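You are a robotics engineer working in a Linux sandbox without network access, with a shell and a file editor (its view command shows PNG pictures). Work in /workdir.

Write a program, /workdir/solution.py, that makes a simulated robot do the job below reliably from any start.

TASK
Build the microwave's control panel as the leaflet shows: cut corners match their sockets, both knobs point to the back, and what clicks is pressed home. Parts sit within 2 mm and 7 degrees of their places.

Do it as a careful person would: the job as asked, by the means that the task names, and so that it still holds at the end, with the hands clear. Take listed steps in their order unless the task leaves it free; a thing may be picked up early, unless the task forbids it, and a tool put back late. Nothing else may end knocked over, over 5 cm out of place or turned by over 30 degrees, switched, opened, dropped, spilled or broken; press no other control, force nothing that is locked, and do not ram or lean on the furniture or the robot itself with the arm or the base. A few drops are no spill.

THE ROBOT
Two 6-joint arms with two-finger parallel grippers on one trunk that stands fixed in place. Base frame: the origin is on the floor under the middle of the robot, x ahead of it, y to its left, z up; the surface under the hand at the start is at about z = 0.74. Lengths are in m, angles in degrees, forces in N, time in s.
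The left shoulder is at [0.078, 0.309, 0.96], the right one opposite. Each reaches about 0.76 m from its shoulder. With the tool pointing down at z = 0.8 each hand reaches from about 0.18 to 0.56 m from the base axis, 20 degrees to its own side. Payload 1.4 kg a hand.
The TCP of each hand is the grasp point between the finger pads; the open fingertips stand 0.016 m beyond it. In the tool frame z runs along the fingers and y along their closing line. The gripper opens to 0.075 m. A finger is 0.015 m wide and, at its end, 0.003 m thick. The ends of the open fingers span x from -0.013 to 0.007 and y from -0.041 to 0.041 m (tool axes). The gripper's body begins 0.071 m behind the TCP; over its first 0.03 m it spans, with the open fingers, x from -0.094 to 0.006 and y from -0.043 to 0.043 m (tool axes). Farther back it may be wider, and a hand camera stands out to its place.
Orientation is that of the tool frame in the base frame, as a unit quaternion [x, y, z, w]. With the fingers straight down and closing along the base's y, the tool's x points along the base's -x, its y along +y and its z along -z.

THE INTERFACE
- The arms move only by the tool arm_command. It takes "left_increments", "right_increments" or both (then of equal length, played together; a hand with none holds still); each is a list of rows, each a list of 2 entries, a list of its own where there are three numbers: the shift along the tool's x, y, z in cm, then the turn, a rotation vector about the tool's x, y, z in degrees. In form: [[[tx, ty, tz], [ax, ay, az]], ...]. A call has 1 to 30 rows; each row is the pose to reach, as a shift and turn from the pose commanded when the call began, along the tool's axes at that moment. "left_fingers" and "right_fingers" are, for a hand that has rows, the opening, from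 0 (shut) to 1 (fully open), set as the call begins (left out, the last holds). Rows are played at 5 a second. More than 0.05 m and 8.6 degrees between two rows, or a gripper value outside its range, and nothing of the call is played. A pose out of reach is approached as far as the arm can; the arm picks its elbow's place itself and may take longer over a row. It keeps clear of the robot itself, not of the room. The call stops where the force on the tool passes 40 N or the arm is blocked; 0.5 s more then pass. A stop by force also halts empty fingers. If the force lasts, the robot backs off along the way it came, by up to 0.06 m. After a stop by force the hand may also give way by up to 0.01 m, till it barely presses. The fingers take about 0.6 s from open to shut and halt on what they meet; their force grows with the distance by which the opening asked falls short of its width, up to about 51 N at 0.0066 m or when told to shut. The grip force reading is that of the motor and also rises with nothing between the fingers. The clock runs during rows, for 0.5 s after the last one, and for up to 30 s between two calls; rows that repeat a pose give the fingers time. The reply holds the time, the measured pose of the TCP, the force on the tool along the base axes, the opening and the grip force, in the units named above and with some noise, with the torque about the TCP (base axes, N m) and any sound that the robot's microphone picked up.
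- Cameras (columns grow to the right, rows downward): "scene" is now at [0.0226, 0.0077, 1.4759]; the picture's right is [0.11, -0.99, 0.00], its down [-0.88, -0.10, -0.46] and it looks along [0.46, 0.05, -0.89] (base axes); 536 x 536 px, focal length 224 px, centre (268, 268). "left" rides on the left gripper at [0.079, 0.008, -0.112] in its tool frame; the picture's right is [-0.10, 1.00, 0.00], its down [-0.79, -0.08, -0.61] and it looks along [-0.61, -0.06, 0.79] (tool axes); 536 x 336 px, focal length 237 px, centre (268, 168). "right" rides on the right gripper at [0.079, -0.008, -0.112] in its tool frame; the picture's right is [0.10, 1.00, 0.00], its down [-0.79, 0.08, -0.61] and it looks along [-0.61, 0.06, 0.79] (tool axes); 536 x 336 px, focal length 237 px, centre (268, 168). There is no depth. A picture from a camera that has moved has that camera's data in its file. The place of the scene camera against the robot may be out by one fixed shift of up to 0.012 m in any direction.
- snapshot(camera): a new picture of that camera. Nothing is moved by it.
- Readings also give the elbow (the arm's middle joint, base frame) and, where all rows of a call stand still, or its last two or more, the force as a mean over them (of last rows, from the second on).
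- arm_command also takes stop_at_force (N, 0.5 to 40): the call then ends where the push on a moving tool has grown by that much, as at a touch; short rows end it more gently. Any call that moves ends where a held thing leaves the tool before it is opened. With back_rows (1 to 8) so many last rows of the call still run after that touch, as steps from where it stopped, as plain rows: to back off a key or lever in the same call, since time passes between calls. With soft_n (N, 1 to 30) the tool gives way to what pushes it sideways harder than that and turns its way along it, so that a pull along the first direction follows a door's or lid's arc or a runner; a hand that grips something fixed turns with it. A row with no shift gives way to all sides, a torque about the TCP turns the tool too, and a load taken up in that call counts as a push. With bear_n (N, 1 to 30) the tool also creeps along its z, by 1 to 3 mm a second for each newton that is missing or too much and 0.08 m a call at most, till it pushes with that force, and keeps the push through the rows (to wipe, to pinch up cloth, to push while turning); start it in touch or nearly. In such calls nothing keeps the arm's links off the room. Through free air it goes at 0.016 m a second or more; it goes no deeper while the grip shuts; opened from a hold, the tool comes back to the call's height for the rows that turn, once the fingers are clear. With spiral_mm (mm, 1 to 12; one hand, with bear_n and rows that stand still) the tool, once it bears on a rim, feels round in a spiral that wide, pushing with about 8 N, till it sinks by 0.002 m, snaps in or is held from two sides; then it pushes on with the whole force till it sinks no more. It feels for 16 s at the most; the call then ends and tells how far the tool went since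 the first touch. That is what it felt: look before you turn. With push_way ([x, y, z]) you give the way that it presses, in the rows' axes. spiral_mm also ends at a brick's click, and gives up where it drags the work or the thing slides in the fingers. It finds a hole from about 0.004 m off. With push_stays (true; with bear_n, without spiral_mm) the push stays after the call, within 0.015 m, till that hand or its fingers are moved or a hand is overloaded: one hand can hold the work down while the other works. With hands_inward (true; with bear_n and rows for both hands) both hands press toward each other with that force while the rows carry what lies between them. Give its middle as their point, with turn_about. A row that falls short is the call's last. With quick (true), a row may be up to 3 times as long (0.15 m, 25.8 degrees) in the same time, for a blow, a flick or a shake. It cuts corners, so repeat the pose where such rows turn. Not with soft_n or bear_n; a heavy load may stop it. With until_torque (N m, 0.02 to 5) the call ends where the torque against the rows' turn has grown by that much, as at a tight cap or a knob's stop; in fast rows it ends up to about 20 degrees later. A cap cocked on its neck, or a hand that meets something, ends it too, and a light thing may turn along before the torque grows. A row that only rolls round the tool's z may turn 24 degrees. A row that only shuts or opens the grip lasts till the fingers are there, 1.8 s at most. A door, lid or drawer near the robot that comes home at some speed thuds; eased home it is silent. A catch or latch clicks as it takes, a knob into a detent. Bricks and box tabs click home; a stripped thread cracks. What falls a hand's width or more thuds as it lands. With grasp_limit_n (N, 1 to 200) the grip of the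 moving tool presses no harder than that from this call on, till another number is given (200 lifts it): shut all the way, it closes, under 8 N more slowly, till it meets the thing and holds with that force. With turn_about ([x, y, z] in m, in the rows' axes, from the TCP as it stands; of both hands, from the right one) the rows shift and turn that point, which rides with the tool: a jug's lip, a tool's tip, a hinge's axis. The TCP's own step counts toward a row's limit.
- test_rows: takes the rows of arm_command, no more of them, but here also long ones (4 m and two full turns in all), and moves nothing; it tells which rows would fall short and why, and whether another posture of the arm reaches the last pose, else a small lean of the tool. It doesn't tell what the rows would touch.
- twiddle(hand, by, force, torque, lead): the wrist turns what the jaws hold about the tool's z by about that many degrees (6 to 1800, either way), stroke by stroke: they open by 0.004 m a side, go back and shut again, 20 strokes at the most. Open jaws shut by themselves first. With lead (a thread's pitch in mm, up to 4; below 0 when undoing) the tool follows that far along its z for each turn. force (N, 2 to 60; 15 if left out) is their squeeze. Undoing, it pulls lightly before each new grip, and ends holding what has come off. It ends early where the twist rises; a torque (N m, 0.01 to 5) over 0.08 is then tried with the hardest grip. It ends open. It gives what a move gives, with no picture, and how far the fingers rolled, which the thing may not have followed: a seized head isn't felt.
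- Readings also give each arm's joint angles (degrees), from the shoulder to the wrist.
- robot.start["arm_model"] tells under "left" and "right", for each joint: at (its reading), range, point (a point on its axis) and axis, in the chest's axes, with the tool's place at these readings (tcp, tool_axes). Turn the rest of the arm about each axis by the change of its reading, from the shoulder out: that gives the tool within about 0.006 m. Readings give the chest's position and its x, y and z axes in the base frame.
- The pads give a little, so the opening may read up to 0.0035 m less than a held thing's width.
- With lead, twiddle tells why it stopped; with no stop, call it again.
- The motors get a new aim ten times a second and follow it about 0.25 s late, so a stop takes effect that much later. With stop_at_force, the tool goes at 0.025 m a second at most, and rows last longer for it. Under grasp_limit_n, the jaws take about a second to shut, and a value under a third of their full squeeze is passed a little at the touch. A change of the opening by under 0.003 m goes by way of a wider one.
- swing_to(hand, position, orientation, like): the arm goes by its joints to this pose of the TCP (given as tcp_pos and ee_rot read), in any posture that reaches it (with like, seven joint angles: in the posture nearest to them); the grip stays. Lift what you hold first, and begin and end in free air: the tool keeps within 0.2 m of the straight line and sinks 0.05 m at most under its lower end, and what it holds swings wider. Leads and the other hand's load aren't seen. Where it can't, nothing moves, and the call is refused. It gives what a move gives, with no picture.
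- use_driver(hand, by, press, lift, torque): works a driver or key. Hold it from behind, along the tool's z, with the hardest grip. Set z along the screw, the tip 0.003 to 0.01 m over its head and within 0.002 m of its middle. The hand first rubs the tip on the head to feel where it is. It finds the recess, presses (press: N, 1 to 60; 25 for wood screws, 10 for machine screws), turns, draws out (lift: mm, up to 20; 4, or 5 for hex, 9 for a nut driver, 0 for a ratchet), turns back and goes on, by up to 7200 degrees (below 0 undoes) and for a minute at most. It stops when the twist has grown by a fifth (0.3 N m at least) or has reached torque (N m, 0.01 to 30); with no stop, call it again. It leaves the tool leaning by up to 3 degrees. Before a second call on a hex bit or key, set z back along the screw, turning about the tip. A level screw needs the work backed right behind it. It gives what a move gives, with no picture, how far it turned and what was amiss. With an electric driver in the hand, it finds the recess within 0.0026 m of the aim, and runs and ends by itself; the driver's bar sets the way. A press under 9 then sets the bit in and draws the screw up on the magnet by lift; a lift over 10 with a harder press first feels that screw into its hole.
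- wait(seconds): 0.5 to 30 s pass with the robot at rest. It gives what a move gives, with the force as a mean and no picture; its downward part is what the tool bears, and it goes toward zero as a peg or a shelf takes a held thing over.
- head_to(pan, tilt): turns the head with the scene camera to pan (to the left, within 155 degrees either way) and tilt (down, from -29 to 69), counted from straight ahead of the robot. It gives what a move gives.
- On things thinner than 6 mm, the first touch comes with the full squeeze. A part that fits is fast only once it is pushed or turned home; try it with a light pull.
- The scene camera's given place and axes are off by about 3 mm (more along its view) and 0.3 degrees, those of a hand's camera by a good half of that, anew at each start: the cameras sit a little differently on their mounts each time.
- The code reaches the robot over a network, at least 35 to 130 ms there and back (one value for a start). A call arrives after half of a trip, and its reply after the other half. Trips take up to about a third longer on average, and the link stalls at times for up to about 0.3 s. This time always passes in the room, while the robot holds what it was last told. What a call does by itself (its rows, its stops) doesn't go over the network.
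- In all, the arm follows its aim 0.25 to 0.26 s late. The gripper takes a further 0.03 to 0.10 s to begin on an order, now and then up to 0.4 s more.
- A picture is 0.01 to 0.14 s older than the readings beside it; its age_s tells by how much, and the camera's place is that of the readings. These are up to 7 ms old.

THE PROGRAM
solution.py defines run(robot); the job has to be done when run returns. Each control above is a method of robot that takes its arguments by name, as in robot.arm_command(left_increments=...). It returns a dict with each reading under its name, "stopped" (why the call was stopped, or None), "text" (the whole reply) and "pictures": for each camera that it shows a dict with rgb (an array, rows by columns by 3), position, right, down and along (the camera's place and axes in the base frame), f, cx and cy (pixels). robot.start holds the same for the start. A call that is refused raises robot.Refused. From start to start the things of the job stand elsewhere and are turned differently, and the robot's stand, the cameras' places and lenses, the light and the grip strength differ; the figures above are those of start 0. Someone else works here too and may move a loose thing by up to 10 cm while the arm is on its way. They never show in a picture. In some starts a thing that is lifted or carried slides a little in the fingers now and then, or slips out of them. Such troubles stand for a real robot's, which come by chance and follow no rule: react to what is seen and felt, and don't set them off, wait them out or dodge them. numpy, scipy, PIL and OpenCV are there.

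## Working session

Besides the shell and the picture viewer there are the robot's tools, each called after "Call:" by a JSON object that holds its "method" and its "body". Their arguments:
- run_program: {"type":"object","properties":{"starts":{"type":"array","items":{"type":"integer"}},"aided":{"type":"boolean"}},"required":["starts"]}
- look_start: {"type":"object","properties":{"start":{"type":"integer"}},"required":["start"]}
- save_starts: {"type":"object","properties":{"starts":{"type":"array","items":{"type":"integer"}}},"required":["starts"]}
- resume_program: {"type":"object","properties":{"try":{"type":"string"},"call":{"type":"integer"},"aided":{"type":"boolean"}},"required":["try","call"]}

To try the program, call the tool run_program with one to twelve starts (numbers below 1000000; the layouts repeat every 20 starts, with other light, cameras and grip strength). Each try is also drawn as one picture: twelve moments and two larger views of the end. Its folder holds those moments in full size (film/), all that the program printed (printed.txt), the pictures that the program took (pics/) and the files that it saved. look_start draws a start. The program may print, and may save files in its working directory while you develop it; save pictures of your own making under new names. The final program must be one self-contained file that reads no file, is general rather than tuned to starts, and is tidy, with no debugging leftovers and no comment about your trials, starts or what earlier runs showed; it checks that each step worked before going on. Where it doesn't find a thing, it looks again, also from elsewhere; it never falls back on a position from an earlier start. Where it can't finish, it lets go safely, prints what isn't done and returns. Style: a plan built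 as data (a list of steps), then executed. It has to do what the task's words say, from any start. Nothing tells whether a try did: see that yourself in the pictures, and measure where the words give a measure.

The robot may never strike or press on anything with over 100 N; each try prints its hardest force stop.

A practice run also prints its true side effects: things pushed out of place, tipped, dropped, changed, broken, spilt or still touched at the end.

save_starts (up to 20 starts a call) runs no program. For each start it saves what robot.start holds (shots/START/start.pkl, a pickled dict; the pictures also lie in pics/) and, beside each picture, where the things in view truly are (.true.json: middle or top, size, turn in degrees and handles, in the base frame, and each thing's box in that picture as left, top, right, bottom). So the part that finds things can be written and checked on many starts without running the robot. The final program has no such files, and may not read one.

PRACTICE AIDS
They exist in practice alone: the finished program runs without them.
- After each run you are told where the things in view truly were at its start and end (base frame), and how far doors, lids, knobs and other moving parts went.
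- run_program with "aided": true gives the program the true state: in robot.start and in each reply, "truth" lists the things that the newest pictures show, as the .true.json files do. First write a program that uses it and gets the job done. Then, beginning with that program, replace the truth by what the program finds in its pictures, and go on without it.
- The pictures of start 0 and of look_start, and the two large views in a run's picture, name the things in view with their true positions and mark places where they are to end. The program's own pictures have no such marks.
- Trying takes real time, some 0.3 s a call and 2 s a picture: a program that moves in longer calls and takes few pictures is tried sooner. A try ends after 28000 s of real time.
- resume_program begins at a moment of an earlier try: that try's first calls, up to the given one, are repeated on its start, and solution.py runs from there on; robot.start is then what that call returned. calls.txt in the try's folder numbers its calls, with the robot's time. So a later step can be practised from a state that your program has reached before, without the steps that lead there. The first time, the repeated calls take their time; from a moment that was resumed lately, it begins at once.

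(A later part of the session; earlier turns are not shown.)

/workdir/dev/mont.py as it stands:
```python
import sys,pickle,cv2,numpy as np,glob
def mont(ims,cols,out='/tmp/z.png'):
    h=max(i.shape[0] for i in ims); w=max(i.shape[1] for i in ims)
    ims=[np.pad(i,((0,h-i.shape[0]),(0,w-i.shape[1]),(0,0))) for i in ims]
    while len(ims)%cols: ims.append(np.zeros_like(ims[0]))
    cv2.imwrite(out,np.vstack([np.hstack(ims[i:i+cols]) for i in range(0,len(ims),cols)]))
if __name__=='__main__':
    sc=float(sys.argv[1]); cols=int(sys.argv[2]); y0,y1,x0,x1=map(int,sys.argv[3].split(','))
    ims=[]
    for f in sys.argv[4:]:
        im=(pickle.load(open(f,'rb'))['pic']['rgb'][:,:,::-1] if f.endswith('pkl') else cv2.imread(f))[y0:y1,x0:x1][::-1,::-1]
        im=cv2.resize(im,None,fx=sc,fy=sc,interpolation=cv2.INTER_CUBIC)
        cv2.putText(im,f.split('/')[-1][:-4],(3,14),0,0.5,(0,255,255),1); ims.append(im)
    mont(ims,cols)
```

```bash
cd /workdir && wc -l src/* && cat src/l_job.py src/m_run.py
```

```text
   106 src/a_geometry.py
    84 src/b_shapes.py
   163 src/c_parts.py
    40 src/d_kinematics.py
   165 src/e_fitting.py
   272 src/f_arm.py
   360 src/g_seeing.py
    96 src/h_planning.py
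   185 src/i_routes.py
   342 src/j_handling.py
   239 src/k_fallen.py
   278 src/k_seating.py
   230 src/l_job.py
    24 src/m_run.py
  2584 total
# ---------------------------------------------------------------- the job

PLAN = [
    Step(FUSE, -18, 5.1, 9.8, onto_clips, press=(0, 0, 6)),
    Step(BUZZER, 50, 0, RIM, into_socket, press=(0, 0, 13)),
    Step(RELAY, -74, 0, RIM, into_socket, press=(0, 0, 16.5)),
    Step(DISPLAY, -114, 0, RIM, into_socket, press=(0, 0, 17)),
    Step(TIMER, 14, 0, RIM, into_socket),
    Step(SELECTOR, -44, 0, RIM, into_socket),
    Step(SWITCH, 74, 0, RIM, into_socket, press=(0, 0, 15.5)),
    Step(SWITCH, 98, 0, RIM, into_socket, press=(0, 0, 15.5)),
    Step(PLUNGER, 126, 0, RIM, into_socket),
    Step(START_KEY, 98, 9, 13.4, over_peg, plug=(12, 20)),
    Step(STOP_KEY, 74, 9, 13.4, over_peg, plug=(12, 20)),
    Step(FASCIA, 0, 7.5, 18, onto_posts, press=(-15, 0, 16)),
    Step(BEZEL, -114, 20.4, 23.5, into_socket, press=(0, 0, 3.4), plug=(42.8, 18.3)),
    Step(SMALL_KNOB, -44, 24.5, 34, over_peg, press=(0, 0, 17), plug=(6, 6)),
    Step(LARGE_KNOB, 14, 24.5, 34, over_peg, press=(0, 0, 17), plug=(6, 6)),
]
COVER = [step.kind for step in PLAN].index(FASCIA)


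def look_at(bench, spot, wanted):
    """Surveys a spot on the table from close by and from several sides, until something that is wanted shows."""
    for view in views_of(bench, level(spot), 260, (0, 45, -45)):
        bench.survey(view)
        if wanted():
            return


def find(bench, kind):
    """The likeliest loose part of that kind; if none is known, it is looked for where it was last, among surplus sightings, and everywhere."""
    def candidates():
        return [thing for thing in bench.loose() if thing.kind is kind]

    def enough():
        return sum(thing.score > 0.6 for thing in candidates()) >= bench.lacks(kind)

    lost = bench.missed.pop(kind, None)
    if lost is not None and (lost.tried or not enough()) and not search(bench, kind, lost.pose) and not enough():
        look_at(bench, lost.pose, enough)
    for thing in sorted(bench.loose(), key=worth):
        if not candidates() and sum(other.kind is thing.kind for other in bench.loose()) > bench.lacks(thing.kind):
            thing.score = min(thing.score, 0.3)
            look_at(bench, thing.pose, candidates)
    if not candidates():
        look_around(bench, 10, candidates)
    spots = [*bench.board @ frame(lattice([0, -110, 110], [0], [0])), *frame(lattice([350, 650], np.arange(-400, 401, 200), [0]), yaw=-90)]
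    for spot in sorted(spots, key=lambda spot: apart(spot, bench.board if lost is None else lost.pose)):
        if not candidates():
            search(bench, kind, spot)
    if not candidates():
        raise Missing(f'the {kind.name} is nowhere to be seen')
    return max(candidates(), key=worth)


def clear_the_way(bench, thing, seats, cost):
    """Moves aside the loose part that stands most in the way of the hand, if the pick then costs much less. Tells whether it did."""
    movable = [other for other in bench.loose() if other is not thing and other.kind.grips and apart(other.pose, thing.pose) < 280]
    routes = Routes(bench, thing.kind, placed(other for other in bench.things if other not in (thing, *movable)), seats)
    ways = fallen_picks(bench, thing, routes.sockets) if thing.askew else routes.picks(thing)
    if not ways or not movable or ways[0][0] > cost - 2.5:
        return False
    _, hold, opening = ways[0]
    blocker = min(movable, key=lambda other: Terrain(None, placed([other])).clearance(thing.pose @ hold.tool, hand_points(opening), -99)
                  + apart(other.pose, thing.pose) / 1000)
    routes = Routes(bench, blocker.kind, others_than(bench, blocker) + [(ELBOW_ROOM, level(thing.pose @ hold.tool))])
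    ways = routes.picks(blocker)
    if not ways or ways[0][0] > cost:
        return False
    hold = pick(bench, blocker, ways)
    put(bench, hold, first_reachable(hold, routes.puts(hold, blocker.pose))[0])
    return True


def bring(bench, step):
    """Takes a part to its seat, righting it and changing grip on the table as often as needed."""
    seats, thing = step.seats(bench.board), None
    for _ in range(7):
        thing = thing if thing in bench.things else find(bench, step.kind)
        routes = Routes(bench, step.kind, others_than(bench, thing), seats)
        upright = routes.picks(thing) if tilt_of(thing.pose) < 20 else []
        ways = upright or (fallen_picks(bench, thing, routes.sockets) if thing.askew else [])
        cost = ways[0][0] if ways else np.inf
        if cost > 6 and clear_the_way(bench, thing, seats, cost):
            continue
        if not ways:
            bench.forget(thing, thing.pose)
            raise Trouble(f'no hand can take the {step.kind.name}')
        hold = pick(bench, thing, ways)
        if not upright:
            set_down(bench, hold)
            continue
        pose, is_seat = first_reachable(hold, routes.puts(hold, thing.pose))
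        if is_seat:
            return seat(bench, hold, step, pose)
        put(bench, hold, pose)
    raise Trouble(f'the {step.kind.name} comes no nearer to its seat')


def free_hand(bench, arm):
    if arm.held is not None and arm.opening > EMPTY:
        arm.relax()
        rise(arm, 25)
        grip = min(arm.held.kind.grips, key=lambda grip: abs(grip.width - arm.opening))
        set_down(bench, Hold(arm, inv(arm.in_hand), grip))
    elif arm.held is not None:
        bench.forget(arm.held, arm.pose @ arm.in_hand)
        arm.held = None
    if terrain_of(bench).clearance(arm.pose, hand_points(arm.opening)) < 15:
        arm.grip(min(arm.opening + 6, FULL_OPENING))
        rise(arm, 35)
    arm.realign()


def recover(bench):
    """Gets the hands empty and clear after trouble, and tells whether they are empty."""
    for arm in bench.arms:
        for _ in range(4):
            try:
                free_hand(bench, arm)
                break
            except Trouble as trouble:
                print(f'While freeing the {arm.side} hand: {trouble}.')
                note('TROUBLE', 'in recovery:', trouble)  #D
    return all(arm.held is None for arm in bench.arms)


def fitted_in(bench, step):
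    return next((thing for thing in bench.things if thing.fitted and thing.kind is step.kind
                 and apart(thing.pose, step.seats(bench.board)[0]) < 5), None)


def sits_right(step, thing, pose, support):
    miss = np.abs(gap(thing.pose, pose))
    if thing.kind is FUSE:
        return support > 0.55 and miss[0] < 2.5
    turned = miss[5] > (5.5 if thing.kind in KNOBS else 6.5)
    return support > 0.55 and np.hypot(*miss[:2]) < 1.8 and miss[2] < 2.6 and np.hypot(*miss[3:5]) < 5.5 and not turned


def examine(bench, step, thing):
    """How far a part in its seat is off. If a look from several sides bears out that it sits wrong, it counts as loose again."""
    arm = min(bench.arms, key=lambda arm: apart(arm.pose, thing.pose))
    views = [bench.look(arm, learn=False)] if apart(arm.pose, thing.pose) < 45 else []
    pose, support = how_it_sits(bench, views, step, thing) if views else (thing.pose, 0.0)
    if not sits_right(step, thing, pose, support):
        views = list(views_of(bench, raised(thing.pose, 12), 185, (-40, 40)))
        pose, support = how_it_sits(bench, views, step, thing)
    if not sits_right(step, thing, pose, support):
        thing.fitted, thing.askew, thing.pose = False, True, pose
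        if support < 0.55:
            bench.forget(thing, pose)
        raise Trouble(f'the {thing.kind.name} does not sit right')
    return gap(thing.pose, pose)


def unlatched(bench):
    """How many of the fitted parts that click are not home, going by the sounds of those that went in and those that came out again."""
    due = sum(step.press is not None and fitted_in(bench, step) is not None for step in PLAN)
    return due - bench.sounds.count('snap') + bench.sounds.count('pop') - bench.sounds.count('unheard')


def latch_fuse(bench, step, fuse):
    """Presses the fuse in once it is seen to lie between the end stops. If nothing ever clicks, the clips are empty."""
    for _ in range(3):
        examine(bench, step, fuse)
        for _ in range(3):
            centre_fuse(bench, fuse)
            if abs(examine(bench, step, fuse)[1]) < 0.7:
                break
        poke(bench, fuse, step.press)
        if unlatched(bench) <= 0 and abs(examine(bench, step, fuse)[1]) < 1.5:
            return
    if unlatched(bench) > 0:
        bench.forget(fuse, fuse.pose)
    raise Trouble('the fuse does not go home')


def make_fast(bench, step):
    """Checks a part that has been let go and presses it till it clicks, and after it any neighbour that was heard to come out."""
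    thing = fitted_in(bench, step)
    if thing.kind is FUSE:
        latch_fuse(bench, step, thing)
    elif step.press is None or thing.kind in KNOBS:
        examine(bench, step, thing)
    covered = fitted_in(bench, PLAN[COVER]) is not None
    for other in sorted(PLAN[COVER:] if covered else PLAN, key=lambda other: abs(other.x - step.x)):
        if unlatched(bench) > 0 and other.press is not None and fitted_in(bench, other) is not None:
            examine(bench, other, fitted_in(bench, other))
            poke(bench, fitted_in(bench, other), other.press)
    if unlatched(bench) > 0: note('NOTE UNLATCHED')  #D
    if unlatched(bench) > 0 and not snapped(bench, bench.heard):
        bench.silent.append(step.kind)
    bench.sounds += ['unheard'] * unlatched(bench)
    bench.heard = len(bench.sounds)


def review(bench, steps):
    """Goes over the parts that merely rest in their seats, as the hands may have brushed them since."""
    for step in steps:
        if step.press is None or step.kind in KNOBS or fitted_in(bench, step) is None:
            carry_out(bench, step)


def uncover(bench):
    """Lifts the fascia off the board if it has fallen onto it, so that what lies under it can be checked."""
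    fascia = find(bench, FASCIA)
    if fascia.askew and fascia.pose[2, 3] > BOARD_TOP / 2:
        set_down(bench, pick(bench, fascia, fallen_picks(bench, fascia, Terrain(bench.board, others_than(bench, fascia), 0.5))))


def carry_out(bench, step):
    for _ in range(7):
        try:
            if fitted_in(bench, step) is None:
                if step is PLAN[COVER]:
                    uncover(bench)
                    review(bench, PLAN[:COVER])
                bring(bench, step)
            make_fast(bench, step)
            return
        except Trouble as trouble:
            print(f'Taking up the {step.kind.name} again: {trouble}.')
            note('TROUBLE', trouble)  #D
            if not recover(bench) or isinstance(trouble, Missing):
                break
    raise Trouble(f'the {step.kind.name} could not be fitted')


def withdraw(bench):
    """Empties the hands and takes them clear of the work."""
    recover(bench)
    for arm in bench.arms:
        with suppress(Trouble):
            park(bench, arm)


def run(robot):
    bench = Bench(robot)
    try:
        take_bearings(bench)
        look_around(bench)
        checkpoint(bench)  #D
        for step in PLAN:
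            carry_out(bench, step)
            checkpoint(bench)  #D
        review(bench, PLAN[COVER:])
    except Trouble as trouble:
        print(f'Giving up: {trouble}.')
    withdraw(bench)
    undone = [f'the {step.kind.name} is not fitted' for step in PLAN if fitted_in(bench, step) is None]
    undone += [f'a click is missing after fitting the {kind.name}' for kind in bench.silent]
    print('Not done: ' + '; '.join(undone) + '.' if undone else 'The panel is built.')
```

```bash
cd /workdir && grep -nE "small knob|large knob" runs/049_start168/log.txt | cut -c1-200 | head -40; sed -n 715,775p runs/049_start168/log.txt | cut -c1-170; cat runs/049_start168/printed.txt | tail -8 | cut -c1-300
```

```text
23:c66 v18   saw large knob [607.70 335.86] -151.45 358.42 [0.33 0.31 0.43]
735:c955 v245 NOTE search small knob [499.50 54.84 60.07] 3 [493.25 70.33 29.73] 156.66 -94.46 0.37 []
739:c969 v248 NOTE search small knob [483.32 -6.25 45.41] 3 [503.95 -14.52 47.28] 103.24 92.98 0.43 []
743:c982 v251 NOTE search small knob [479.69 13.89 51.76] 3 [507.73 -12.56 51.59] 93.92 -165.75 0.48 []
767:c1139 v287 PRINT Taking up the small knob again: the small knob is nowhere to be seen.
768:c1139 v287 TROUBLE the small knob is nowhere to be seen
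769:c1139 v287 PRINT Giving up: the small knob could not be fitted.
770:c1141 v287 PRINT Not done: the small knob is not fitted; the large knob is not fitted.
c846 v212 anchor left 26 0 0.72 764 [-1.26 0.35 -0.37 0.10 0.35 0.03]
c846 v213 gone microswitch [401.31 179.47]
c850 v213 anchor left 26 0 0.75 895 [-1.45 -0.95 -1.37 0.05 0.01 -0.05]
c854 v214 anchor left 26 0 0.65 1143 [-0.87 0.86 -0.10 0.23 -0.01 -0.05]
c860 v216 anchor left 26 0 0.54 258 [-1.32 -0.56 -0.16 0.11 -0.21 -0.02]
c866 v218 anchor left 26 0 0.74 872 [-0.44 -2.20 -0.04 -0.34 -0.20 -0.19]
c869 v219 anchor left 26 0 0.77 873 [-0.44 -0.88 -0.48 -0.31 0.29 -0.15]
c872 v220 anchor left 26 0 0.74 825 [-1.42 1.90 -1.36 -0.20 -0.13 -0.05]
c878 v222 anchor left 26 0 0.80 532 [-0.16 -0.12 -0.60 0.33 -0.15 0.04]
c890 v226 anchor left 26 0 0.76 1115 [-0.63 -0.58 -0.10 0.31 0.16 -0.05]
c904 v230 anchor right 19 0 0.72 736 [-0.64 1.72 1.08 0.38 0.14 0.02]
c907 v231 anchor right 19 0 0.74 619 [-0.91 -0.41 0.45 0.20 0.15 0.01]
c913 v233 anchor right 19 1 0.72 190 [-0.43 0.79 -1.89 -0.57 -0.24 0.10]
c916 v234 anchor right 19 0 0.79 482 [1.66 0.38 1.83 -0.24 -0.42 -0.13]
c934 v239 anchor left 26 0 0.72 916 [-0.73 0.92 -0.51 0.12 0.10 0.00]
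c938 v240 anchor left 26 0 0.77 1019 [-1.34 -1.01 -0.59 -0.15 -0.00 -0.02]
c942 v241 anchor left 26 0 0.84 748 [0.03 -1.11 -0.04 -0.26 -0.03 0.11]
c946 v242 anchor left 26 0 0.76 587 [0.06 0.69 0.24 0.05 -0.07 -0.06]
c951 v243 anchor left 26 0 0.77 874 [-0.11 -0.17 -0.00 -0.05 -0.17 0.04]
c955 v244 anchor left 26 0 0.85 368 [-0.05 -0.71 1.32 -0.27 -0.10 0.12]
c955 v245 NOTE search small knob [499.50 54.84 60.07] 3 [493.25 70.33 29.73] 156.66 -94.46 0.37 []
c960 v245 anchor left 26 0 0.80 469 [0.16 0.69 0.68 0.06 0.05 0.01]
c964 v246 anchor left 26 0 0.80 1039 [0.11 0.80 0.81 -0.32 0.14 0.19]
c969 v247 anchor left 26 0 0.84 256 [0.31 -0.26 1.10 -0.17 -0.03 0.05]
c969 v248 NOTE search small knob [483.32 -6.25 45.41] 3 [503.95 -14.52 47.28] 103.24 92.98 0.43 []
c973 v248 anchor left 26 0 0.77 552 [1.17 0.78 0.50 0.07 0.24 0.09]
c978 v249 anchor left 26 0 0.80 1028 [-0.48 0.15 0.52 -0.30 0.01 -0.01]
c982 v250 anchor left 26 0 0.82 461 [0.11 -0.38 1.12 -0.35 -0.00 0.01]
c982 v251 NOTE search small knob [479.69 13.89 51.76] 3 [507.73 -12.56 51.59] 93.92 -165.75 0.48 []
c986 v251 anchor left 26 0 0.77 584 [0.10 1.25 -0.11 0.01 0.14 0.01]
c990 v252 anchor left 26 0 0.80 1028 [-1.28 0.25 0.40 -0.20 0.10 0.17]
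c995 v253 anchor left 26 0 0.85 342 [0.24 -0.46 1.95 -0.33 -0.03 0.03]
c999 v254 anchor left 26 0 0.73 1022 [-0.82 -0.08 0.30 0.16 0.24 0.03]
c1003 v255 anchor left 26 0 0.71 710 [-0.58 -0.99 -0.54 0.13 -0.03 -0.01]
c1007 v256 anchor left 26 0 0.77 1175 [-0.27 -1.91 -0.16 -0.06 -0.08 0.18]
c1012 v257 anchor left 26 0 0.77 167 [1.16 0.28 -0.44 -0.02 0.20 -0.04]
c1017 v258 anchor left 26 0 0.85 460 [0.37 1.13 1.91 -0.30 0.06 0.27]
c1021 v259 anchor left 26 0 0.71 603 [-0.71 -0.30 -2.97 -0.09 0.28 0.47]
c1025 v260 anchor left 26 0 0.75 710 [-0.92 1.51 -1.10 -0.08 0.15 -0.03]
c1029 v261 anchor left 26 0 0.73 1109 [-2.67 -0.14 -0.93 -0.14 0.04 0.03]
c1033 v262 anchor left 26 0 0.78 401 [0.57 0.99 0.44 -0.02 0.15 -0.01]
c1037 v263 anchor left 26 0 0.84 207 [0.37 -0.53 0.01 0.07 0.06 -0.06]
c1046 v265 anchor left 26 0 0.77 523 [-0.44 -0.94 1.12 0.33 0.21 0.01]
c1054 v267 anchor left 26 0 0.72 1024 [-2.65 -1.31 -1.97 -0.02 0.15 -0.09]
c1058 v268 anchor left 26 0 0.64 882 [-0.27 0.84 -0.94 0.14 -0.27 -0.06]
c1064 v269 anchor right 19 0 0.80 268 [0.56 2.29 1.11 -0.28 0.19 0.07]
c1069 v270 anchor right 19 0 0.70 478 [-1.26 2.05 1.18 -0.05 0.04 0.19]
c1085 v274 anchor right 19 0 0.76 820 [-1.52 2.92 0.70 -0.05 0.58 0.21]
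c1100 v277 anchor left 26 0 0.79 797 [-0.70 0.16 3.11 0.95 0.60 -0.44]
c1104 v278 anchor left 26 0 0.64 801 [-1.04 -3.04 0.25 0.28 0.25 0.24]
c1108 v279 anchor left 26 0 0.77 165 [0.44 -1.66 0.34 0.40 0.44 -0.21]
c1131 v284 anchor right 19 0 0.67 286 [0.33 2.01 -0.26 -0.37 0.08 -0.17]
c1139 v287 PRINT Taking up the small knob again: the small knob is nowhere to be seen.
c1139 v287 TROUBLE the small knob is nowhere to be seen
c1139 v287 PRINT Giving up: the small knob could not be fitted.
c1141 v287 PRINT Not done: the small knob is not fitted; the large knob is not fitted.
Giving up: the small knob could not be fitted.
Not done: the small knob is not fitted; the large knob is not fitted.
```

```bash
cd /workdir && cat src/g_seeing.py
```

```text
# ---------------------------------------------------------------- finding things in pictures

WORK_AREA = np.array([[175.0, -640.0], [815.0, 640.0]])


class Colours:
    """Sorts the pixels that show the free table, or something on it, by how they differ from the table around them.

    A white sheet that runs out over the table's back edge is the leaflet, and is left out.
    """

    def __init__(self, view, hidden):
        self.view = view
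        ground = view.ground(view.grid(), 15.0)[..., :2]
        self.open = ((ground > WORK_AREA[0]) & (ground < WORK_AREA[1])).all(-1) & ~view.cover(view.blockers + hidden, 3)
        soft = cv2.GaussianBlur(view.tone, (0, 0), 0.7)
        bluish = self.open & (soft[..., 1] < np.percentile(soft[self.open][:, 1] if self.open.any() else 0, 30) + 0.1)
        usual = np.median(soft[bluish], 0) if bluish.any() else tone(RGB[0])
        plain = (self.open & (np.abs(soft - usual) < [0.6, 0.12, 0.06]).all(-1)).astype('f4')[..., None]
        table = ((cv2.blur(soft * plain, (61, 61)) + 0.03 * usual) / (cv2.blur(plain, (61, 61))[..., None] + 0.03))
        light, warm, green = np.moveaxis(soft - table, -1, 0)
        neutral = (warm < 0.4) & (np.abs(green) < 0.3)
        classes = dict(red=green < -0.25, green=green > 0.42, warm=(warm > 0.36) & (green > -0.25) & (green < 0.3),
                       blue=warm < -0.25, white=neutral & (warm > 0.1) & (light > 0.03),
                       dark=neutral & (light < -0.1) & ((warm > 0.11) | (light < -0.75)))
        for contour in cv2.findContours((classes['white'] & self.open).astype('u1'), cv2.RETR_EXTERNAL, cv2.CHAIN_APPROX_NONE)[0]:
            if (ground[contour[:, 0, 1], contour[:, 0, 0], 0] > WORK_AREA[1, 0] - 12).sum() > 40:
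                self.open = cv2.drawContours(self.open.astype('u1'), [contour], 0, 0, cv2.FILLED) > 0
        self.classes = {name: mask & self.open for name, mask in classes.items()}
        self.filled = self.open & (np.any(list(classes.values()), 0) | (warm > 0.12))
        across_fuse = cv2.morphologyEx(self.classes['warm'].astype('u1'), cv2.MORPH_CLOSE, np.ones((11, 11), 'u1')) > 0
        self.classes['warm'] |= across_fuse & self.open & (self.filled | (light > 0.1))

    def blobs(self, colour):
        """The pixels of each patch of that colour, with its holes filled."""
        mask = cv2.morphologyEx(self.classes[colour].astype('u1'), cv2.MORPH_OPEN, np.ones((2, 2), 'u1'), anchor=(0, 0))
        mask = cv2.morphologyEx(mask, cv2.MORPH_CLOSE, np.ones((3, 3), 'u1'))
        for contour in cv2.findContours(mask, cv2.RETR_EXTERNAL, cv2.CHAIN_APPROX_SIMPLE)[0]:
            if cv2.contourArea(contour) > 14:
                patch = cv2.drawContours(np.zeros_like(mask), [contour], 0, 1, cv2.FILLED)
                yield np.argwhere(patch)[:, ::-1].astype(float)

    def agreement(self, kind, pose, blob=None):
        """The share of the part's outline that is in the open, and how well that share is filled; with a blob, by that alone and with bare table round it."""
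        outline = self.view.cover([(kind.shape, inv(self.view.pose) @ pose)])
        uv = self.view.pixel(apply(pose, kind.shape.corners))
        seen = outline & self.open
        shown = seen.sum() / max(1, outline.sum()) * self.view.inside(uv, 0).mean()
        if not seen.any():
            return 0.0, 0.0
        inner = cv2.erode(seen.astype('u1'), np.ones((3, 3), 'u1')) > 0
        match = self.filled[inner if inner.any() else seen].mean()
        if blob is not None:
            near, far = (cv2.dilate(outline.astype('u1'), np.ones((n, n), 'u1')) > 0 for n in (5, 9))
            fringe = far & ~near & self.open
            match *= near[blob[:, 1].astype(int), blob[:, 0].astype(int)].mean() * (1 - (self.filled & fringe).sum() / max(1, fringe.sum()))
        return shown, match


def best_placings(colours, kind, poses, shifts):
    """For each pose, its shift along the table at which the picture changes colour most as the part's edges would make it."""
    view, found = colours.view, []
    scale = np.array([0.7, 1.2, 1.2], 'f4')
    blur = max(0.8, 1.0 * view.focus / np.linalg.norm(poses[0][:3, 3] - view.pose[:3, 3]))
    soft = cv2.GaussianBlur(np.dstack([view.tone, colours.open.astype('f4')]), (0, 0), blur * 0.7)
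    for pose in poses:
        edges = Edges(view, kind.shape, inv(view.pose) @ pose, margin=-400)
        chosen = np.flatnonzero(edges.painted)
        chosen = chosen[::len(chosen) // 130 + 1]
        if len(chosen) < 8:
            continue
        paints, normal = edges.paints[:, chosen], edges.normal[chosen]
        way = unit((tone(RGB)[paints[1]] - tone(RGB)[paints[0]]) * scale) * scale
        uv = view.project(edges.P[chosen] + (shifts @ view.pose[:3, :3])[:, None])
        after, before = sample(soft, uv + blur * normal), sample(soft, uv - blur * normal)
        step = np.tanh(((after - before)[..., :3] * way).sum(2) / 0.25)
        score = np.where(view.inside(uv) & (np.minimum(after, before)[..., 3] > 0.9), step - 0.15, 0).mean(1)
        found.append((score.max(), frame(shifts[score.argmax()]) @ pose))
    return [pose for _, pose in sorted(found, key=lambda entry: -entry[0])]


def refit(view, kind, pose, blockers=(), reaches=(3, 2), height=0.4):
    """Fits a part that stands level, near that pose and within about so many mm of its height."""
    prior = knowledge(4, 4, height, 0.2, 0.2, 8)
    fit = fit_edges(view, kind.shape, inv(view.pose) @ pose, prior, blockers, reaches)
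    if kind in KNOBS:
        fit = fit_edges(view, kind.shape, by_pointer(view, kind, fit.pose), prior, blockers, reaches)
        fit.pose = by_pointer(view, kind, fit.pose, 10)
    fit.pose = view.pose @ fit.pose
    return fit


def steepness(kind, T):
    """At what angle the camera looks down on the top of a part at T before it."""
    return np.degrees(np.arcsin(unit(inv(T)[:3, 3] - kind.top * UP)[2]))


def crosswise(eye):
    """How much a knob's pointer is foreshortened across its width for an eye at that place in the knob's frame."""
    return abs(eye[0]) / max(eye[2] - SMALL_KNOB.top, 1)


def by_pointer(view, kind, T, within=180):
    """A knob's pose before the camera, turned along the dark line on its top; the line need not quite meet the middle."""
    if steepness(kind, T) < 11:
        return T
    line = np.array([(0, share * kind.size[0], kind.size[2]) for share in np.linspace(0.17, 0.42, 14)])

    def light(poses, *across):
        return np.array([sample(view.tone, view.project(apply(poses, line + [x, 0, 0])))[..., 0] for x in across])

    turned = T @ frame(yaw=np.arange(-within, within, 2.0))
    T = turned[np.median(light(turned, -2, 2).min(0) - light(turned, 0)[0], 1).argmax()]
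    yaws, offsets, _ = lattice(np.arange(-9, 9, 0.5), np.arange(-1.5, 1.51, 0.1), [0]).T
    trials = T @ frame(yaw=yaws) @ frame(np.outer(offsets, [1, 0, 0]))
    score = light(trials, -1.7, 1.7).mean((0, 2)) - light(trials, -0.7, 0, 0.7).mean((0, 2))
    weights = np.exp(60 * score / max(score.max(), 0.05) - 0.5 * (offsets / (0.3 + 0.25 * crosswise(inv(T)[:3, 3]))) ** 2)
    return T @ frame(yaw=weights @ yaws / weights.sum())


def recognise(view, kind, pose, blockers=()):
    """Fits a part near a known pose by its edges alone, as glare can wash out its colour, and tries which way round it lies."""
    edges = Edges(view, kind.shape, inv(view.pose) @ pose, view.blockers + list(blockers))
    if len(edges.uv) < 12:
        return Fit(pose, None)
    shifts = lattice(np.arange(-12, 12.1, 1.0), np.arange(-12, 12.1, 1.0), [0])
    uv = view.project(edges.P + (shifts @ view.pose[:3, :3])[:, None])
    soft = cv2.GaussianBlur(view.tone, (0, 0), 0.8)
    score = np.tanh(np.linalg.norm(sample(soft, uv + 1.2 * edges.normal) - sample(soft, uv - 1.2 * edges.normal), axis=2) / 0.25).mean(1)
    starts = [pose, *frame(shifts[score.argmax()]) @ pose @ frame(yaw=np.array([0, -7, 7] if kind is not FASCIA else [0]))]
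    best = max((refit(view, kind, start, blockers, (4, 3, 2)) for start in starts), key=lambda fit: fit.support)
    if steepness(kind, inv(view.pose) @ pose) < 24:
        return refit(view, kind, best.pose, blockers, (3, 2, 2), 3.0)
    if kind in KNOBS:
        return best
    others = [refit(view, kind, best.pose @ frame(yaw=yaw), blockers) for yaw in range(90, int(kind.period), 90)]
    note('  recognise', kind.name, gap(pose, best.pose), best.support, [o.support for o in others])  #D
    return max([best, *others], key=lambda fit: fit.support + 0.02 * (fit is best))


def match(colours, kind, blob, height=0.0):
    """The best reading of a blob as a part of that kind standing at that height, or None."""
    view = colours.view
    waist = height + 0.6 * min(kind.size[2], 22)
    points = view.ground(blob, waist)
    middle = np.r_[points[:, :2].mean(0), height]
    outline = np.argwhere(view.cover([(kind.shape, inv(view.pose) @ frame(middle))]))[:, ::-1]
    if not len(outline) or not (0.05 if kind is FASCIA else 0.22) < len(blob) / len(outline) < (4 if kind in (FASCIA, FUSE) else 2.3):
        return None
    middle[:2] += (middle[:2] - view.ground(outline, waist)[:, :2].mean(0)).clip(-6, 6)
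    sight = middle - view.pose[:3, 3]
    axis = np.degrees(np.arctan2(sight[1], sight[0]))
    along, across, yaws = np.arange(-16, 11, 2.0), np.arange(-7.5, 8, 1.5), np.arange(0, kind.period, 360 if kind.round else 12)
    if kind is FASCIA:
        values, vectors = np.linalg.eigh(np.cov(points[:, :2].T))
        if values[1] < 15 ** 2:
            return None
        axis = np.degrees(np.arctan2(*vectors[::-1, 1]))
        (x, y), sides, angle = cv2.minAreaRect(points[:, :2].astype('f4'))
        axis = angle + 90 * round(wrap(axis - angle, 180) / 90)
        spare = max(15, 175 - max(sides) / 2)
        middle, along, across = np.array([x, y, height]), np.arange(-spare, spare, 3), np.arange(-15, 16, 2.5)
        yaws = np.add.outer([0, 180], [-3, -1.5, 0, 1.5, 3]).ravel() + axis
    shifts = apply(frame(yaw=axis), [(x, y, 0) for x in along for y in across])
    best = None
    for pose in best_placings(colours, kind, frame(middle, yaw=yaws), shifts)[:3]:
        fit = refit(view, kind, pose)
        shown, agreement = colours.agreement(kind, fit.pose, blob)
        score = fit.support * agreement * min(1, shown / (0.45 if kind is FASCIA else 0.8))
        if best is None or score > best.score:
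            best = Thing(kind, fit.pose, score, np.linalg.norm(fit.pose[:3, 3] - view.pose[:3, 3]))
    return best


class Bench:
    """What is known of the table: the arms' calibration, the board's place and the parts."""

    def __init__(self, robot):
        self.sounds, self.heard, self.silent = [], 0, []
        self.arms = [Arm(robot, side, self.sounds) for side in ('left', 'right')]
        self.board, self.board_sigmas, self.covariance = None, (30, 30, 5), None
        self.things, self.missed = [], {}
        self.rng = np.random.default_rng(0)

    def loose(self):
        return [thing for thing in self.things if not thing.fitted and all(arm.held is not thing for arm in self.arms)]

    def lacks(self, kind):
        """How many parts of that kind are still to be fitted."""
        return 1 + (kind is SWITCH) - sum(thing.kind is kind for thing in self.things if thing not in self.loose())

    def forget(self, thing, near):
        """Strikes a thing off the list, noting where to look for it."""
        self.things.remove(thing)
        self.missed[thing.kind] = replace(thing, pose=near)

    def place_of(self, thing):
        return next((arm.pose @ arm.in_hand for arm in self.arms if arm.held is thing), thing.pose)

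    def in_the_way(self, view, things):
        return [(thing.kind.shape, inv(view.pose) @ self.place_of(thing)) for thing in things]

    def around(self, view, thing):
        """What may hide some of a thing in that view: the board and the thing's neighbours."""
        place = self.place_of(thing)
        others = [other for other in self.things if other is not thing and other.kind is not BLOCK
                  and apart(self.place_of(other), place) < 90 + other.kind.size[0] / 2]
        return self.in_the_way(view, others) + [(shape, inv(view.pose) @ self.board) for shape in (BOARD, CLIPS) if apart(place, self.board) < 200]

    def look(self, arm, anchor=True, learn=True):
        """A picture from that arm's camera, posed by the board where it shows and else by the arm's readings."""
        picture = arm.picture()
        hand = inv(arm.mount)
        view = View(picture, arm.pose @ arm.mount, [(fingers(arm.opening), hand), (palm(arm.opening), hand)])
        if self.board is None:
            self.board = self.spot_board(view)
        view.anchored = anchor and self.board is not None and self.anchor(arm, view, learn)
        view.to_arm = arm.pose @ arm.mount @ inv(view.pose)
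        if not any(other.sightings for other in self.arms):
            self.board = None
        trace_view(self, arm, view)  #D
        return view

    def find_mount(self, arm):
        """Corrects the camera's given place on the hand by where it sees the fingers."""
        picture = arm.picture()
        hand, shape = inv(arm.given_mount), fingers(arm.opening, 1.5)
        view = View(picture, arm.pose @ arm.given_mount, [(palm(arm.opening), hand)])
        prior = carry_over(hand).T @ knowledge(1.5, 1.5, 3, 0.2, 0.2, 0.2) @ carry_over(hand)
        near = search_edges(view, shape, hand, np.linalg.inv(prior), self.rng)
        fit = fit_edges(view, shape, near, prior, reaches=(5, 3, 2.5), expected=hand, by_paint=True)
        note('mount', arm.side, gap(arm.given_mount, inv(fit.pose)), fit.support)  #D
        if fit.support > 0.55:
            arm.given_mount = inv(fit.pose)
        return fit.support > 0.55

    @staticmethod
    def spot_board(view):
        """A first guess at the board's place, from a green patch of its size."""
        green = cv2.morphologyEx((view.tone[..., 2] > 0.3).astype('u1'), cv2.MORPH_CLOSE, np.ones((7, 7), 'u1'))
        for contour in sorted(cv2.findContours(green, cv2.RETR_EXTERNAL, cv2.CHAIN_APPROX_NONE)[0], key=cv2.contourArea)[:-4:-1]:
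            (x, y), sides, angle = cv2.minAreaRect(view.ground(contour[:, 0], BOARD_TOP)[:, :2].astype('f4'))
            if 260 < max(sides) < 400 and 35 < min(sides) < 110:
                return frame([x, y, BOARD_TOP], yaw=wrap(angle + 90 * (sides[1] > sides[0]) + 90, 180) - 90)
        return None

    def doubt(self, arm):
        """The covariance of a nudge of the arm's camera, as its calibration has it."""
        first = len(ERROR_SIGMAS) * self.arms.index(arm)
        own = slice(first, first + len(ERROR_SIGMAS))
        spread = np.diag(ERROR_SIGMAS ** 2) if self.covariance is None else self.covariance[own, own]
        J = gap(arm.pose @ arm.mount, arm.camera_for(arm.q, arm.aim, arm.errors + 1e-3 * np.eye(len(ERROR_SIGMAS)))) / 1e-3
        return 2 * J.T @ spread @ J + np.diag([1, 1, 1, 0.25, 0.25, 0.25]) ** 2

    def anchor(self, arm, view, learn):
        T = inv(view.pose) @ self.board
        lids = [thing for thing in self.things if thing.fitted and thing.kind is FASCIA]
        shape = PANEL if lids else BOARD
        blockers = self.in_the_way(view, [thing for thing in self.things if thing not in lids and apart(self.place_of(thing), self.board) < 260])
        edges = Edges(view, shape, T, view.blockers + blockers)
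        if len(edges.uv) < 100 or np.median(edges.P[:, 2]) > 400:
            return False
        across = carry_over(inv(T))
        spread = across @ self.doubt(arm) @ across.T
        if not any(other.sightings for other in self.arms):
            spread = np.diag([12, 12, 15, 4, 4, 3]) ** 2
        elif not arm.sightings:
            spread += np.diag([15, 15, 0, 0, 0, 3]) ** 2
        vague = np.median((edges.J @ spread * edges.J).sum(1)) > 2.5 ** 2
        for attempt in range(5 if vague else 2):
            near = search_edges(view, shape, T, spread * (1 if vague else 4), self.rng, blockers) if vague or attempt else T
            fit = fit_edges(view, shape, near, np.linalg.inv(spread), blockers, (4, 3, 2.5) if vague else (4, 2.5), T, True)
            if fit.support > (0.55 if vague or attempt else 0.45):
                break
        else:
            note('no anchor', arm.side, fit.support, fit.count)  #D
            return False
        note('anchor', arm.side, len(arm.sightings), attempt, fit.support, fit.count, gap(arm.pose, self.board @ inv(fit.pose) @ inv(arm.mount)))  #D
        if learn and not lids and (not arm.sightings or np.abs(arm.q - arm.sightings[-1][0]).max() > 6):
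            across = carry_over(fit.pose)
            spread = across @ np.linalg.inv(fit.information + 1e-3 * np.eye(6)) @ across.T + np.diag([0.3, 0.3, 0.3, 0.1, 0.1, 0.1]) ** 2
            arm.sightings.append((arm.q, arm.aim, inv(fit.pose), np.linalg.inv(np.linalg.cholesky(spread))))
            del arm.sightings[12:-30]
            self.board, self.covariance = calibrate(self.arms, self.board, self.board_sigmas, 4 if len(arm.sightings) < 6 else 1)
        view.pose = self.board @ inv(fit.pose)
        return True

    def colours(self, view):
        busy = [thing for thing in self.things if thing not in self.loose()]
        T = inv(view.pose) @ self.board
        return Colours(view, [(BOARD, T), (BOLT_TABS, T)] + self.in_the_way(view, busy))

    def survey(self, view):
        """Brings the list of loose things up to date."""
        colours = self.colours(view)
        eye = view.pose[:3, 3]
        for thing in self.loose():
            if not self.lacks(thing.kind):
                thing.score = min(thing.score, 0.3)
            if np.linalg.norm(thing.pose[:3, 3] - eye) < 1.3 * max(thing.distance, 300):
                shown, filled = colours.agreement(thing.kind, thing.pose)
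                if shown > (0.3 if thing.kind is FASCIA else 0.7) and filled < (0.6 if thing.kind is FASCIA else 0.2):
                    note('gone', thing.kind.name, thing.pose[:2, 3])  #D
                    self.forget(thing, thing.pose)
        known, found = self.loose(), []
        for colour in colours.classes:
            for blob in colours.blobs(colour):
                spot = frame(view.ground(blob.mean(0), 10.0))
                distance = np.linalg.norm(spot[:3, 3] - eye)
                there = [thing for thing in known if covers(thing, spot, 8)]
                if distance > 560 or any(thing.score > 0.72 and thing.distance < 1.35 * distance for thing in there):
                    continue
                readings = [match(colours, kind, blob) for kind in KINDS if kind.colour == colour and self.lacks(kind)]
                best = max(filter(None, readings), key=lambda thing: thing.score, default=None)
                if best is not None and best.score > 0.42 and (np.abs(best.pose[:2, 3] - WORK_AREA.mean(0)) < np.ptp(WORK_AREA, axis=0) / 2 - 8).all():
                    note('  saw', best.kind.name, best.pose[:2, 3], yaw_of(best.pose), best.distance, [r.score for r in readings if r])  #D
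                    found.append(best)
        found.sort(key=lambda thing: -thing.score * thing.kind.size[:2].prod() ** 0.2)
        kept = []
        for thing in found:
            if not any(clash(thing, other) for other in kept) and self.enter(thing):
                kept.append(thing)
                if thing.kind is BLOCK:
                    kept += self.find_fuse(view, thing)
        return colours

    def enter(self, new):
        """Takes a sighting into the list, unless a better one stands in its place."""
        rivals = [thing for thing in self.loose() if clash(thing, new)]
        if any(worth(thing) > worth(new) for thing in rivals):
            return False
        self.things = [thing for thing in self.things if thing not in rivals] + [new]
        return True

    def find_fuse(self, view, block):
        fit = refit(view, FUSE, level(block.pose, block.pose[2, 3] + GROOVE))
        note('  fuse', fit.support, gap(block.pose, fit.pose))  #D
        self.things = [thing for thing in self.things if thing.fitted or thing.kind is not FUSE or apart(thing.pose, block.pose) > 30
                       or thing not in self.loose()]
        if fit.support < 0.45 or not self.lacks(FUSE):
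            return []
        self.things.append(Thing(FUSE, fit.pose, block.score, block.distance))
        return self.things[-1:]


def worth(thing):
    return thing.score * thing.kind.size[:2].prod() ** 0.15 / max(thing.distance, 200) ** 0.7


def covers(thing, spot, margin):
    return (np.abs((inv(thing.pose) @ spot)[:2, 3]) < thing.kind.size[:2] / 2 + margin).all()


def clash(a, b):
    if {a.kind, b.kind} == {FUSE, BLOCK} and abs(a.pose[2, 3] - b.pose[2, 3]) > GROOVE / 2:
        return False
    return covers(a, b.pose, b.kind.size[:2].min() / 2 - 3) and covers(b, a.pose, a.kind.size[:2].max() / 2)\
        or covers(b, a.pose, a.kind.size[:2].min() / 2 - 3) and covers(a, b.pose, b.kind.size[:2].max() / 2)
```

```bash
cd /workdir && sed -n 1,75p runs/049_start168/log.txt | cut -c1-170; cat dev/show.py | head -40; ls runs/049_start168 | head -20
```

```text
c1 v0 mount left [0.39 1.50 -0.22 -0.06 -0.01 -0.00] 0.81
c4 v0 mount right [0.76 0.76 -0.90 -0.07 0.04 -0.02] 0.82
c9 v0 anchor left 0 0 0.81 1890 [0.12 -10.12 3.12 -2.55 -0.41 -0.84]
c12 v1 anchor left 1 0 0.80 2122 [2.10 -0.88 -1.06 0.10 -0.34 -0.02]
c15 v2 anchor left 2 0 0.77 1367 [-0.27 0.43 0.46 -0.27 -0.03 -0.08]
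c18 v3 anchor left 3 0 0.82 1567 [-0.89 -0.83 -1.97 0.43 -0.23 -0.04]
c21 v4 anchor left 4 0 0.79 2124 [-0.34 -0.12 -1.24 0.60 0.03 0.06]
c24 v5 anchor left 5 0 0.72 1978 [0.28 -0.22 0.85 -0.01 -0.49 0.30]
c27 v6 anchor left 6 0 0.67 1214 [-0.71 -0.66 1.40 -0.20 0.21 0.09]
c30 v7 anchor left 7 0 0.78 1734 [-1.96 0.60 -0.18 0.06 -0.15 -0.12]
c33 v8 anchor left 8 0 0.78 972 [-0.40 -1.43 -0.48 0.15 -0.27 -0.16]
c38 v9 anchor right 0 0 0.77 2034 [1.09 3.24 4.32 0.63 -1.16 -3.81]
c41 v10 anchor right 1 0 0.82 1541 [-1.66 0.06 -2.35 -0.59 -0.14 0.23]
c45 v11 anchor right 2 0 0.76 1638 [-0.44 0.61 -0.61 -0.05 0.10 0.49]
c48 v12 anchor right 3 0 0.82 2061 [0.31 0.35 -0.23 -0.19 0.05 -0.01]
c51 v13 anchor right 4 0 0.73 2000 [-0.16 -0.31 0.05 0.13 -0.10 -0.21]
c55 v14 anchor right 5 0 0.73 1215 [-0.25 -0.41 0.19 -0.22 -0.04 0.23]
c58 v15 anchor right 6 0 0.80 1777 [-0.43 0.83 -1.31 0.01 0.33 0.36]
c63 v17   saw timer [606.24 346.85] 127.46 551.89 [0.33 0.18 0.80 0.38]
c66 v17 anchor left 9 0 0.76 175 [-7.50 -1.51 1.23 0.16 0.22 0.38]
c66 v18   saw grooved block [345.21 295.23] 86.68 386.64 [0.64 0.45 0.15 0.35]
c66 v18   saw timer [610.76 336.90] 126.39 359.16 [0.39 0.21 0.79 0.46]
c66 v18   saw large knob [607.70 335.86] -151.45 358.42 [0.33 0.31 0.43]
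c66 v18   saw buzzer [326.78 355.15] 1.10 360.89 [0.76 0.45]
c66 v18   fuse 0.77 [-0.66 -0.77 12.01 0.02 0.09 0.70]
c69 v19   saw relay [708.36 344.76] -108.23 445.49 [0.31 0.42 0.35]
c72 v19 anchor left 10 0 0.69 2020 [-0.03 -1.12 0.47 0.07 0.19 0.11]
c72 v20   saw display module [268.80 117.93] -126.07 408.99 [0.72]
c72 v20   saw fascia [634.01 -38.58] 105.67 375.91 [0.74]
c72 v20   saw microswitch [407.70 187.33] 42.41 316.69 [0.15 0.76]
c75 v20 anchor left 11 0 0.78 2020 [1.33 1.16 2.05 -0.40 -0.30 -0.15]
c75 v21 gone fascia [634.01 -38.58]
c75 v21   saw grooved block [344.52 293.68] 88.82 316.79 [0.74 0.31 0.19 0.23]
c75 v21   saw relay [628.00 196.13] -3.81 396.37 [0.42 0.85 0.10 0.15]
c75 v21   fuse 0.84 [-0.09 -0.45 11.96 -0.07 -0.00 -1.55]
c78 v22   saw stop keycap [284.57 -21.42] 147.36 427.39 [0.83]
c78 v22   saw relay [285.42 -21.30] -37.12 427.44 [0.37 0.84 0.14 0.25]
c78 v22   saw display module [263.96 117.82] -126.07 377.14 [0.81]
c78 v22   saw door plunger [359.06 -159.75] 24.48 529.08 [0.25 0.45 0.74 0.51]
c78 v22   saw bezel [353.32 13.33] 89.67 436.82 [0.39 0.84]
c78 v22   saw bezel [264.12 121.39] 58.01 376.02 [0.05 0.03 0.21 0.50]
c81 v23   saw stop keycap [282.86 -20.66] 147.86 324.20 [0.82]
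c84 v23 anchor left 12 0 0.77 1605 [-1.17 -1.23 -0.47 0.30 0.08 0.14]
c84 v24   saw fascia [634.66 -38.84] 105.63 364.17 [0.73]
c84 v24   saw bezel [358.56 11.93] 88.24 305.21 [0.20 0.51]
c87 v24 anchor left 13 0 0.80 176 [-0.32 0.21 0.36 -0.07 -0.03 0.04]
c87 v25   saw selector [711.84 337.65] -17.49 450.04 [0.53 0.37 0.46 0.76]
c87 v25   saw fuse [747.44 372.02] 133.24 494.18 [0.44]
c90 v26   saw relay [630.84 198.51] -2.51 277.73 [0.39 0.64 0.19 0.35]
c93 v27 gone fuse [747.44 372.02]
c93 v27   saw selector [714.25 337.29] -16.89 332.61 [0.28 0.20 0.33 0.78]
c104 v30   saw start keycap [627.39 -244.37] 75.11 428.54 [0.80]
c110 v31 anchor right 7 0 0.64 1835 [-2.06 -0.97 1.84 -0.14 -0.59 0.17]
c110 v32   saw door plunger [363.17 -161.41] 25.95 339.49 [0.68 0.18]
c110 v32   saw microswitch [453.80 -129.14] 142.44 302.69 [0.29 0.74]
c113 v32 anchor right 8 0 0.82 1405 [-0.58 -3.47 2.55 0.33 -0.78 0.40]
c113 v33   saw door plunger [364.57 -161.04] 25.04 317.57 [0.22 0.73 0.28]
c119 v35   saw microswitch [401.31 179.47] 42.97 446.45 [0.51 0.77]
c122 v35 anchor right 9 0 0.75 1253 [0.73 1.91 -0.58 -0.42 0.46 -0.23]
c122 v36   saw bezel [358.71 10.78] 87.83 311.77 [0.22 0.45]
c128 v38   saw start keycap [634.36 -239.04] 73.61 296.07 [0.78]
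c134 v40 CHECKPOINT
c137 v40 PICK fuse [344.98 293.58] 87.27 left cost 1.02 width 32 opening 52.00 short 0.00 tip -0.80 pitch 16.00 heading -92.73
c140 v40 anchor left 14 0 0.76 1105 [-0.72 0.21 -0.43 -0.71 0.22 -0.36]
c140 v41   recognise fuse [0.94 2.49 -0.77 -0.01 -0.13 0.25] 0.81 [0.17]
c140 v41   inspect [342.54 294.64 11.04] 87.52 0.81 []
c140 v41   settle [3.26 -2.07 31.02]
c141 v41   settle [-0.71 -0.61 -0.26]
c142 v42   track [-0.29 0.41 -0.62 -0.46 -0.23 0.17] 0.82 z 10.20 tool [-4.21 -0.22 -13.72 0.27 -0.25 -0.08]
c142 v42   settle [-0.27 -0.34 14.36]
c143 v42   settle [-0.04 0.18 0.35]
c144 v43   track [-0.54 0.52 0.11 -0.00 -0.03 -0.04] 0.80 z 10.31 tool [0.68 0.48 -0.42 -0.13 -0.34 0.07]
c145 v43   gripped 30.30 52.70
c146 v44   in hand [0.23 -0.00 -0.18 -0.23 0.04 -0.19] 0.83 opening 30.30
c148 v45   in hand [-0.03 0.03 -0.02 -0.13 0.08 -0.10] 0.80 opening 30.30
"""show.py RUN scale crop v1 v2 ... : views with model overlays. crop = 'all' or 'tip' or y0,y1,x0,x1 ; suffix r on view = raw"""
import sys,pickle
sys.path[:0]=['/workdir','/workdir/dev']
from solution import *
from mont import mont
K={k.name:k for k in KINDS}
def load(run,n):
    d=pickle.load(open(f'/workdir/runs/{run}/v{int(n):03d}.pkl','rb'))
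    rgb=cv2.imdecode(d['png'],1); hand=inv(d['mount'])
    v=View(dict(rgb=rgb,f=d['f'],cx=268,cy=168),d['pose'],[(fingers(d['opening']),hand),(palm(d['opening']),hand)])
    v.anchored=d['anchored']; v.to_arm=np.eye(4)
    return v,d
def draw(v,items,sc,crop=(0,336,0,536),label=''):
    y0,y1,x0,x1=crop
    im=cv2.resize(np.ascontiguousarray(v.rgb[y0:y1,x0:x1,::-1].astype('u1')),None,fx=sc,fy=sc,interpolation=cv2.INTER_CUBIC)
    for shape,T,col in items:
        e=Edges(v,shape,inv(v.pose)@T,v.blockers)
        for p in (e.uv+0.5-[x0,y0])*sc: cv2.circle(im,(int(p[0]),int(p[1])),0 if sc<3 else 1,col,-1)
    im=np.ascontiguousarray(im[::-1,::-1]); cv2.putText(im,label,(3,14),0,0.5,(0,255,255),1)
    return im
if __name__=='__main__':
    run,sc,crop=sys.argv[1],float(sys.argv[2]),sys.argv[3]
    crop={'all':(0,336,0,536),'tip':(70,220,160,376),'wide':(40,260,100,436)}.get(crop) or tuple(map(int,crop.split(',')))
    ims=[]
    for n in sys.argv[4:]:
        v,d=load(run,n.rstrip('r'))
        items=[]
        if not n.endswith('r'):
            items=[(BOARD,d['board'],(255,255,0))]+[(K[k].shape,T,(255,0,255)) for k,T,f in d['things'] if not (d['held'] and d['held'][0]==k)]
            if d['held']: items.append((K[d['held'][0]].shape,v.pose@inv(d['mount'])@d['held'][1],(0,255,255)))
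        ims.append(draw(v,items,sc,crop,n))
    mont(ims,max(1,min(len(ims),int(1600//ims[0].shape[1]))))
calls.txt
ck0134.pk
ck0222.pk
ck0262.pk
ck0295.pk
ck0325.pk
ck0377.pk
ck0451.pk
ck0483.pk
ck0521.pk
ck0555.pk
ck0609.pk
ck0663.pk
ck0813.pk
ck0842.pk
film
film.png
log.txt
moves.pk
pics
```

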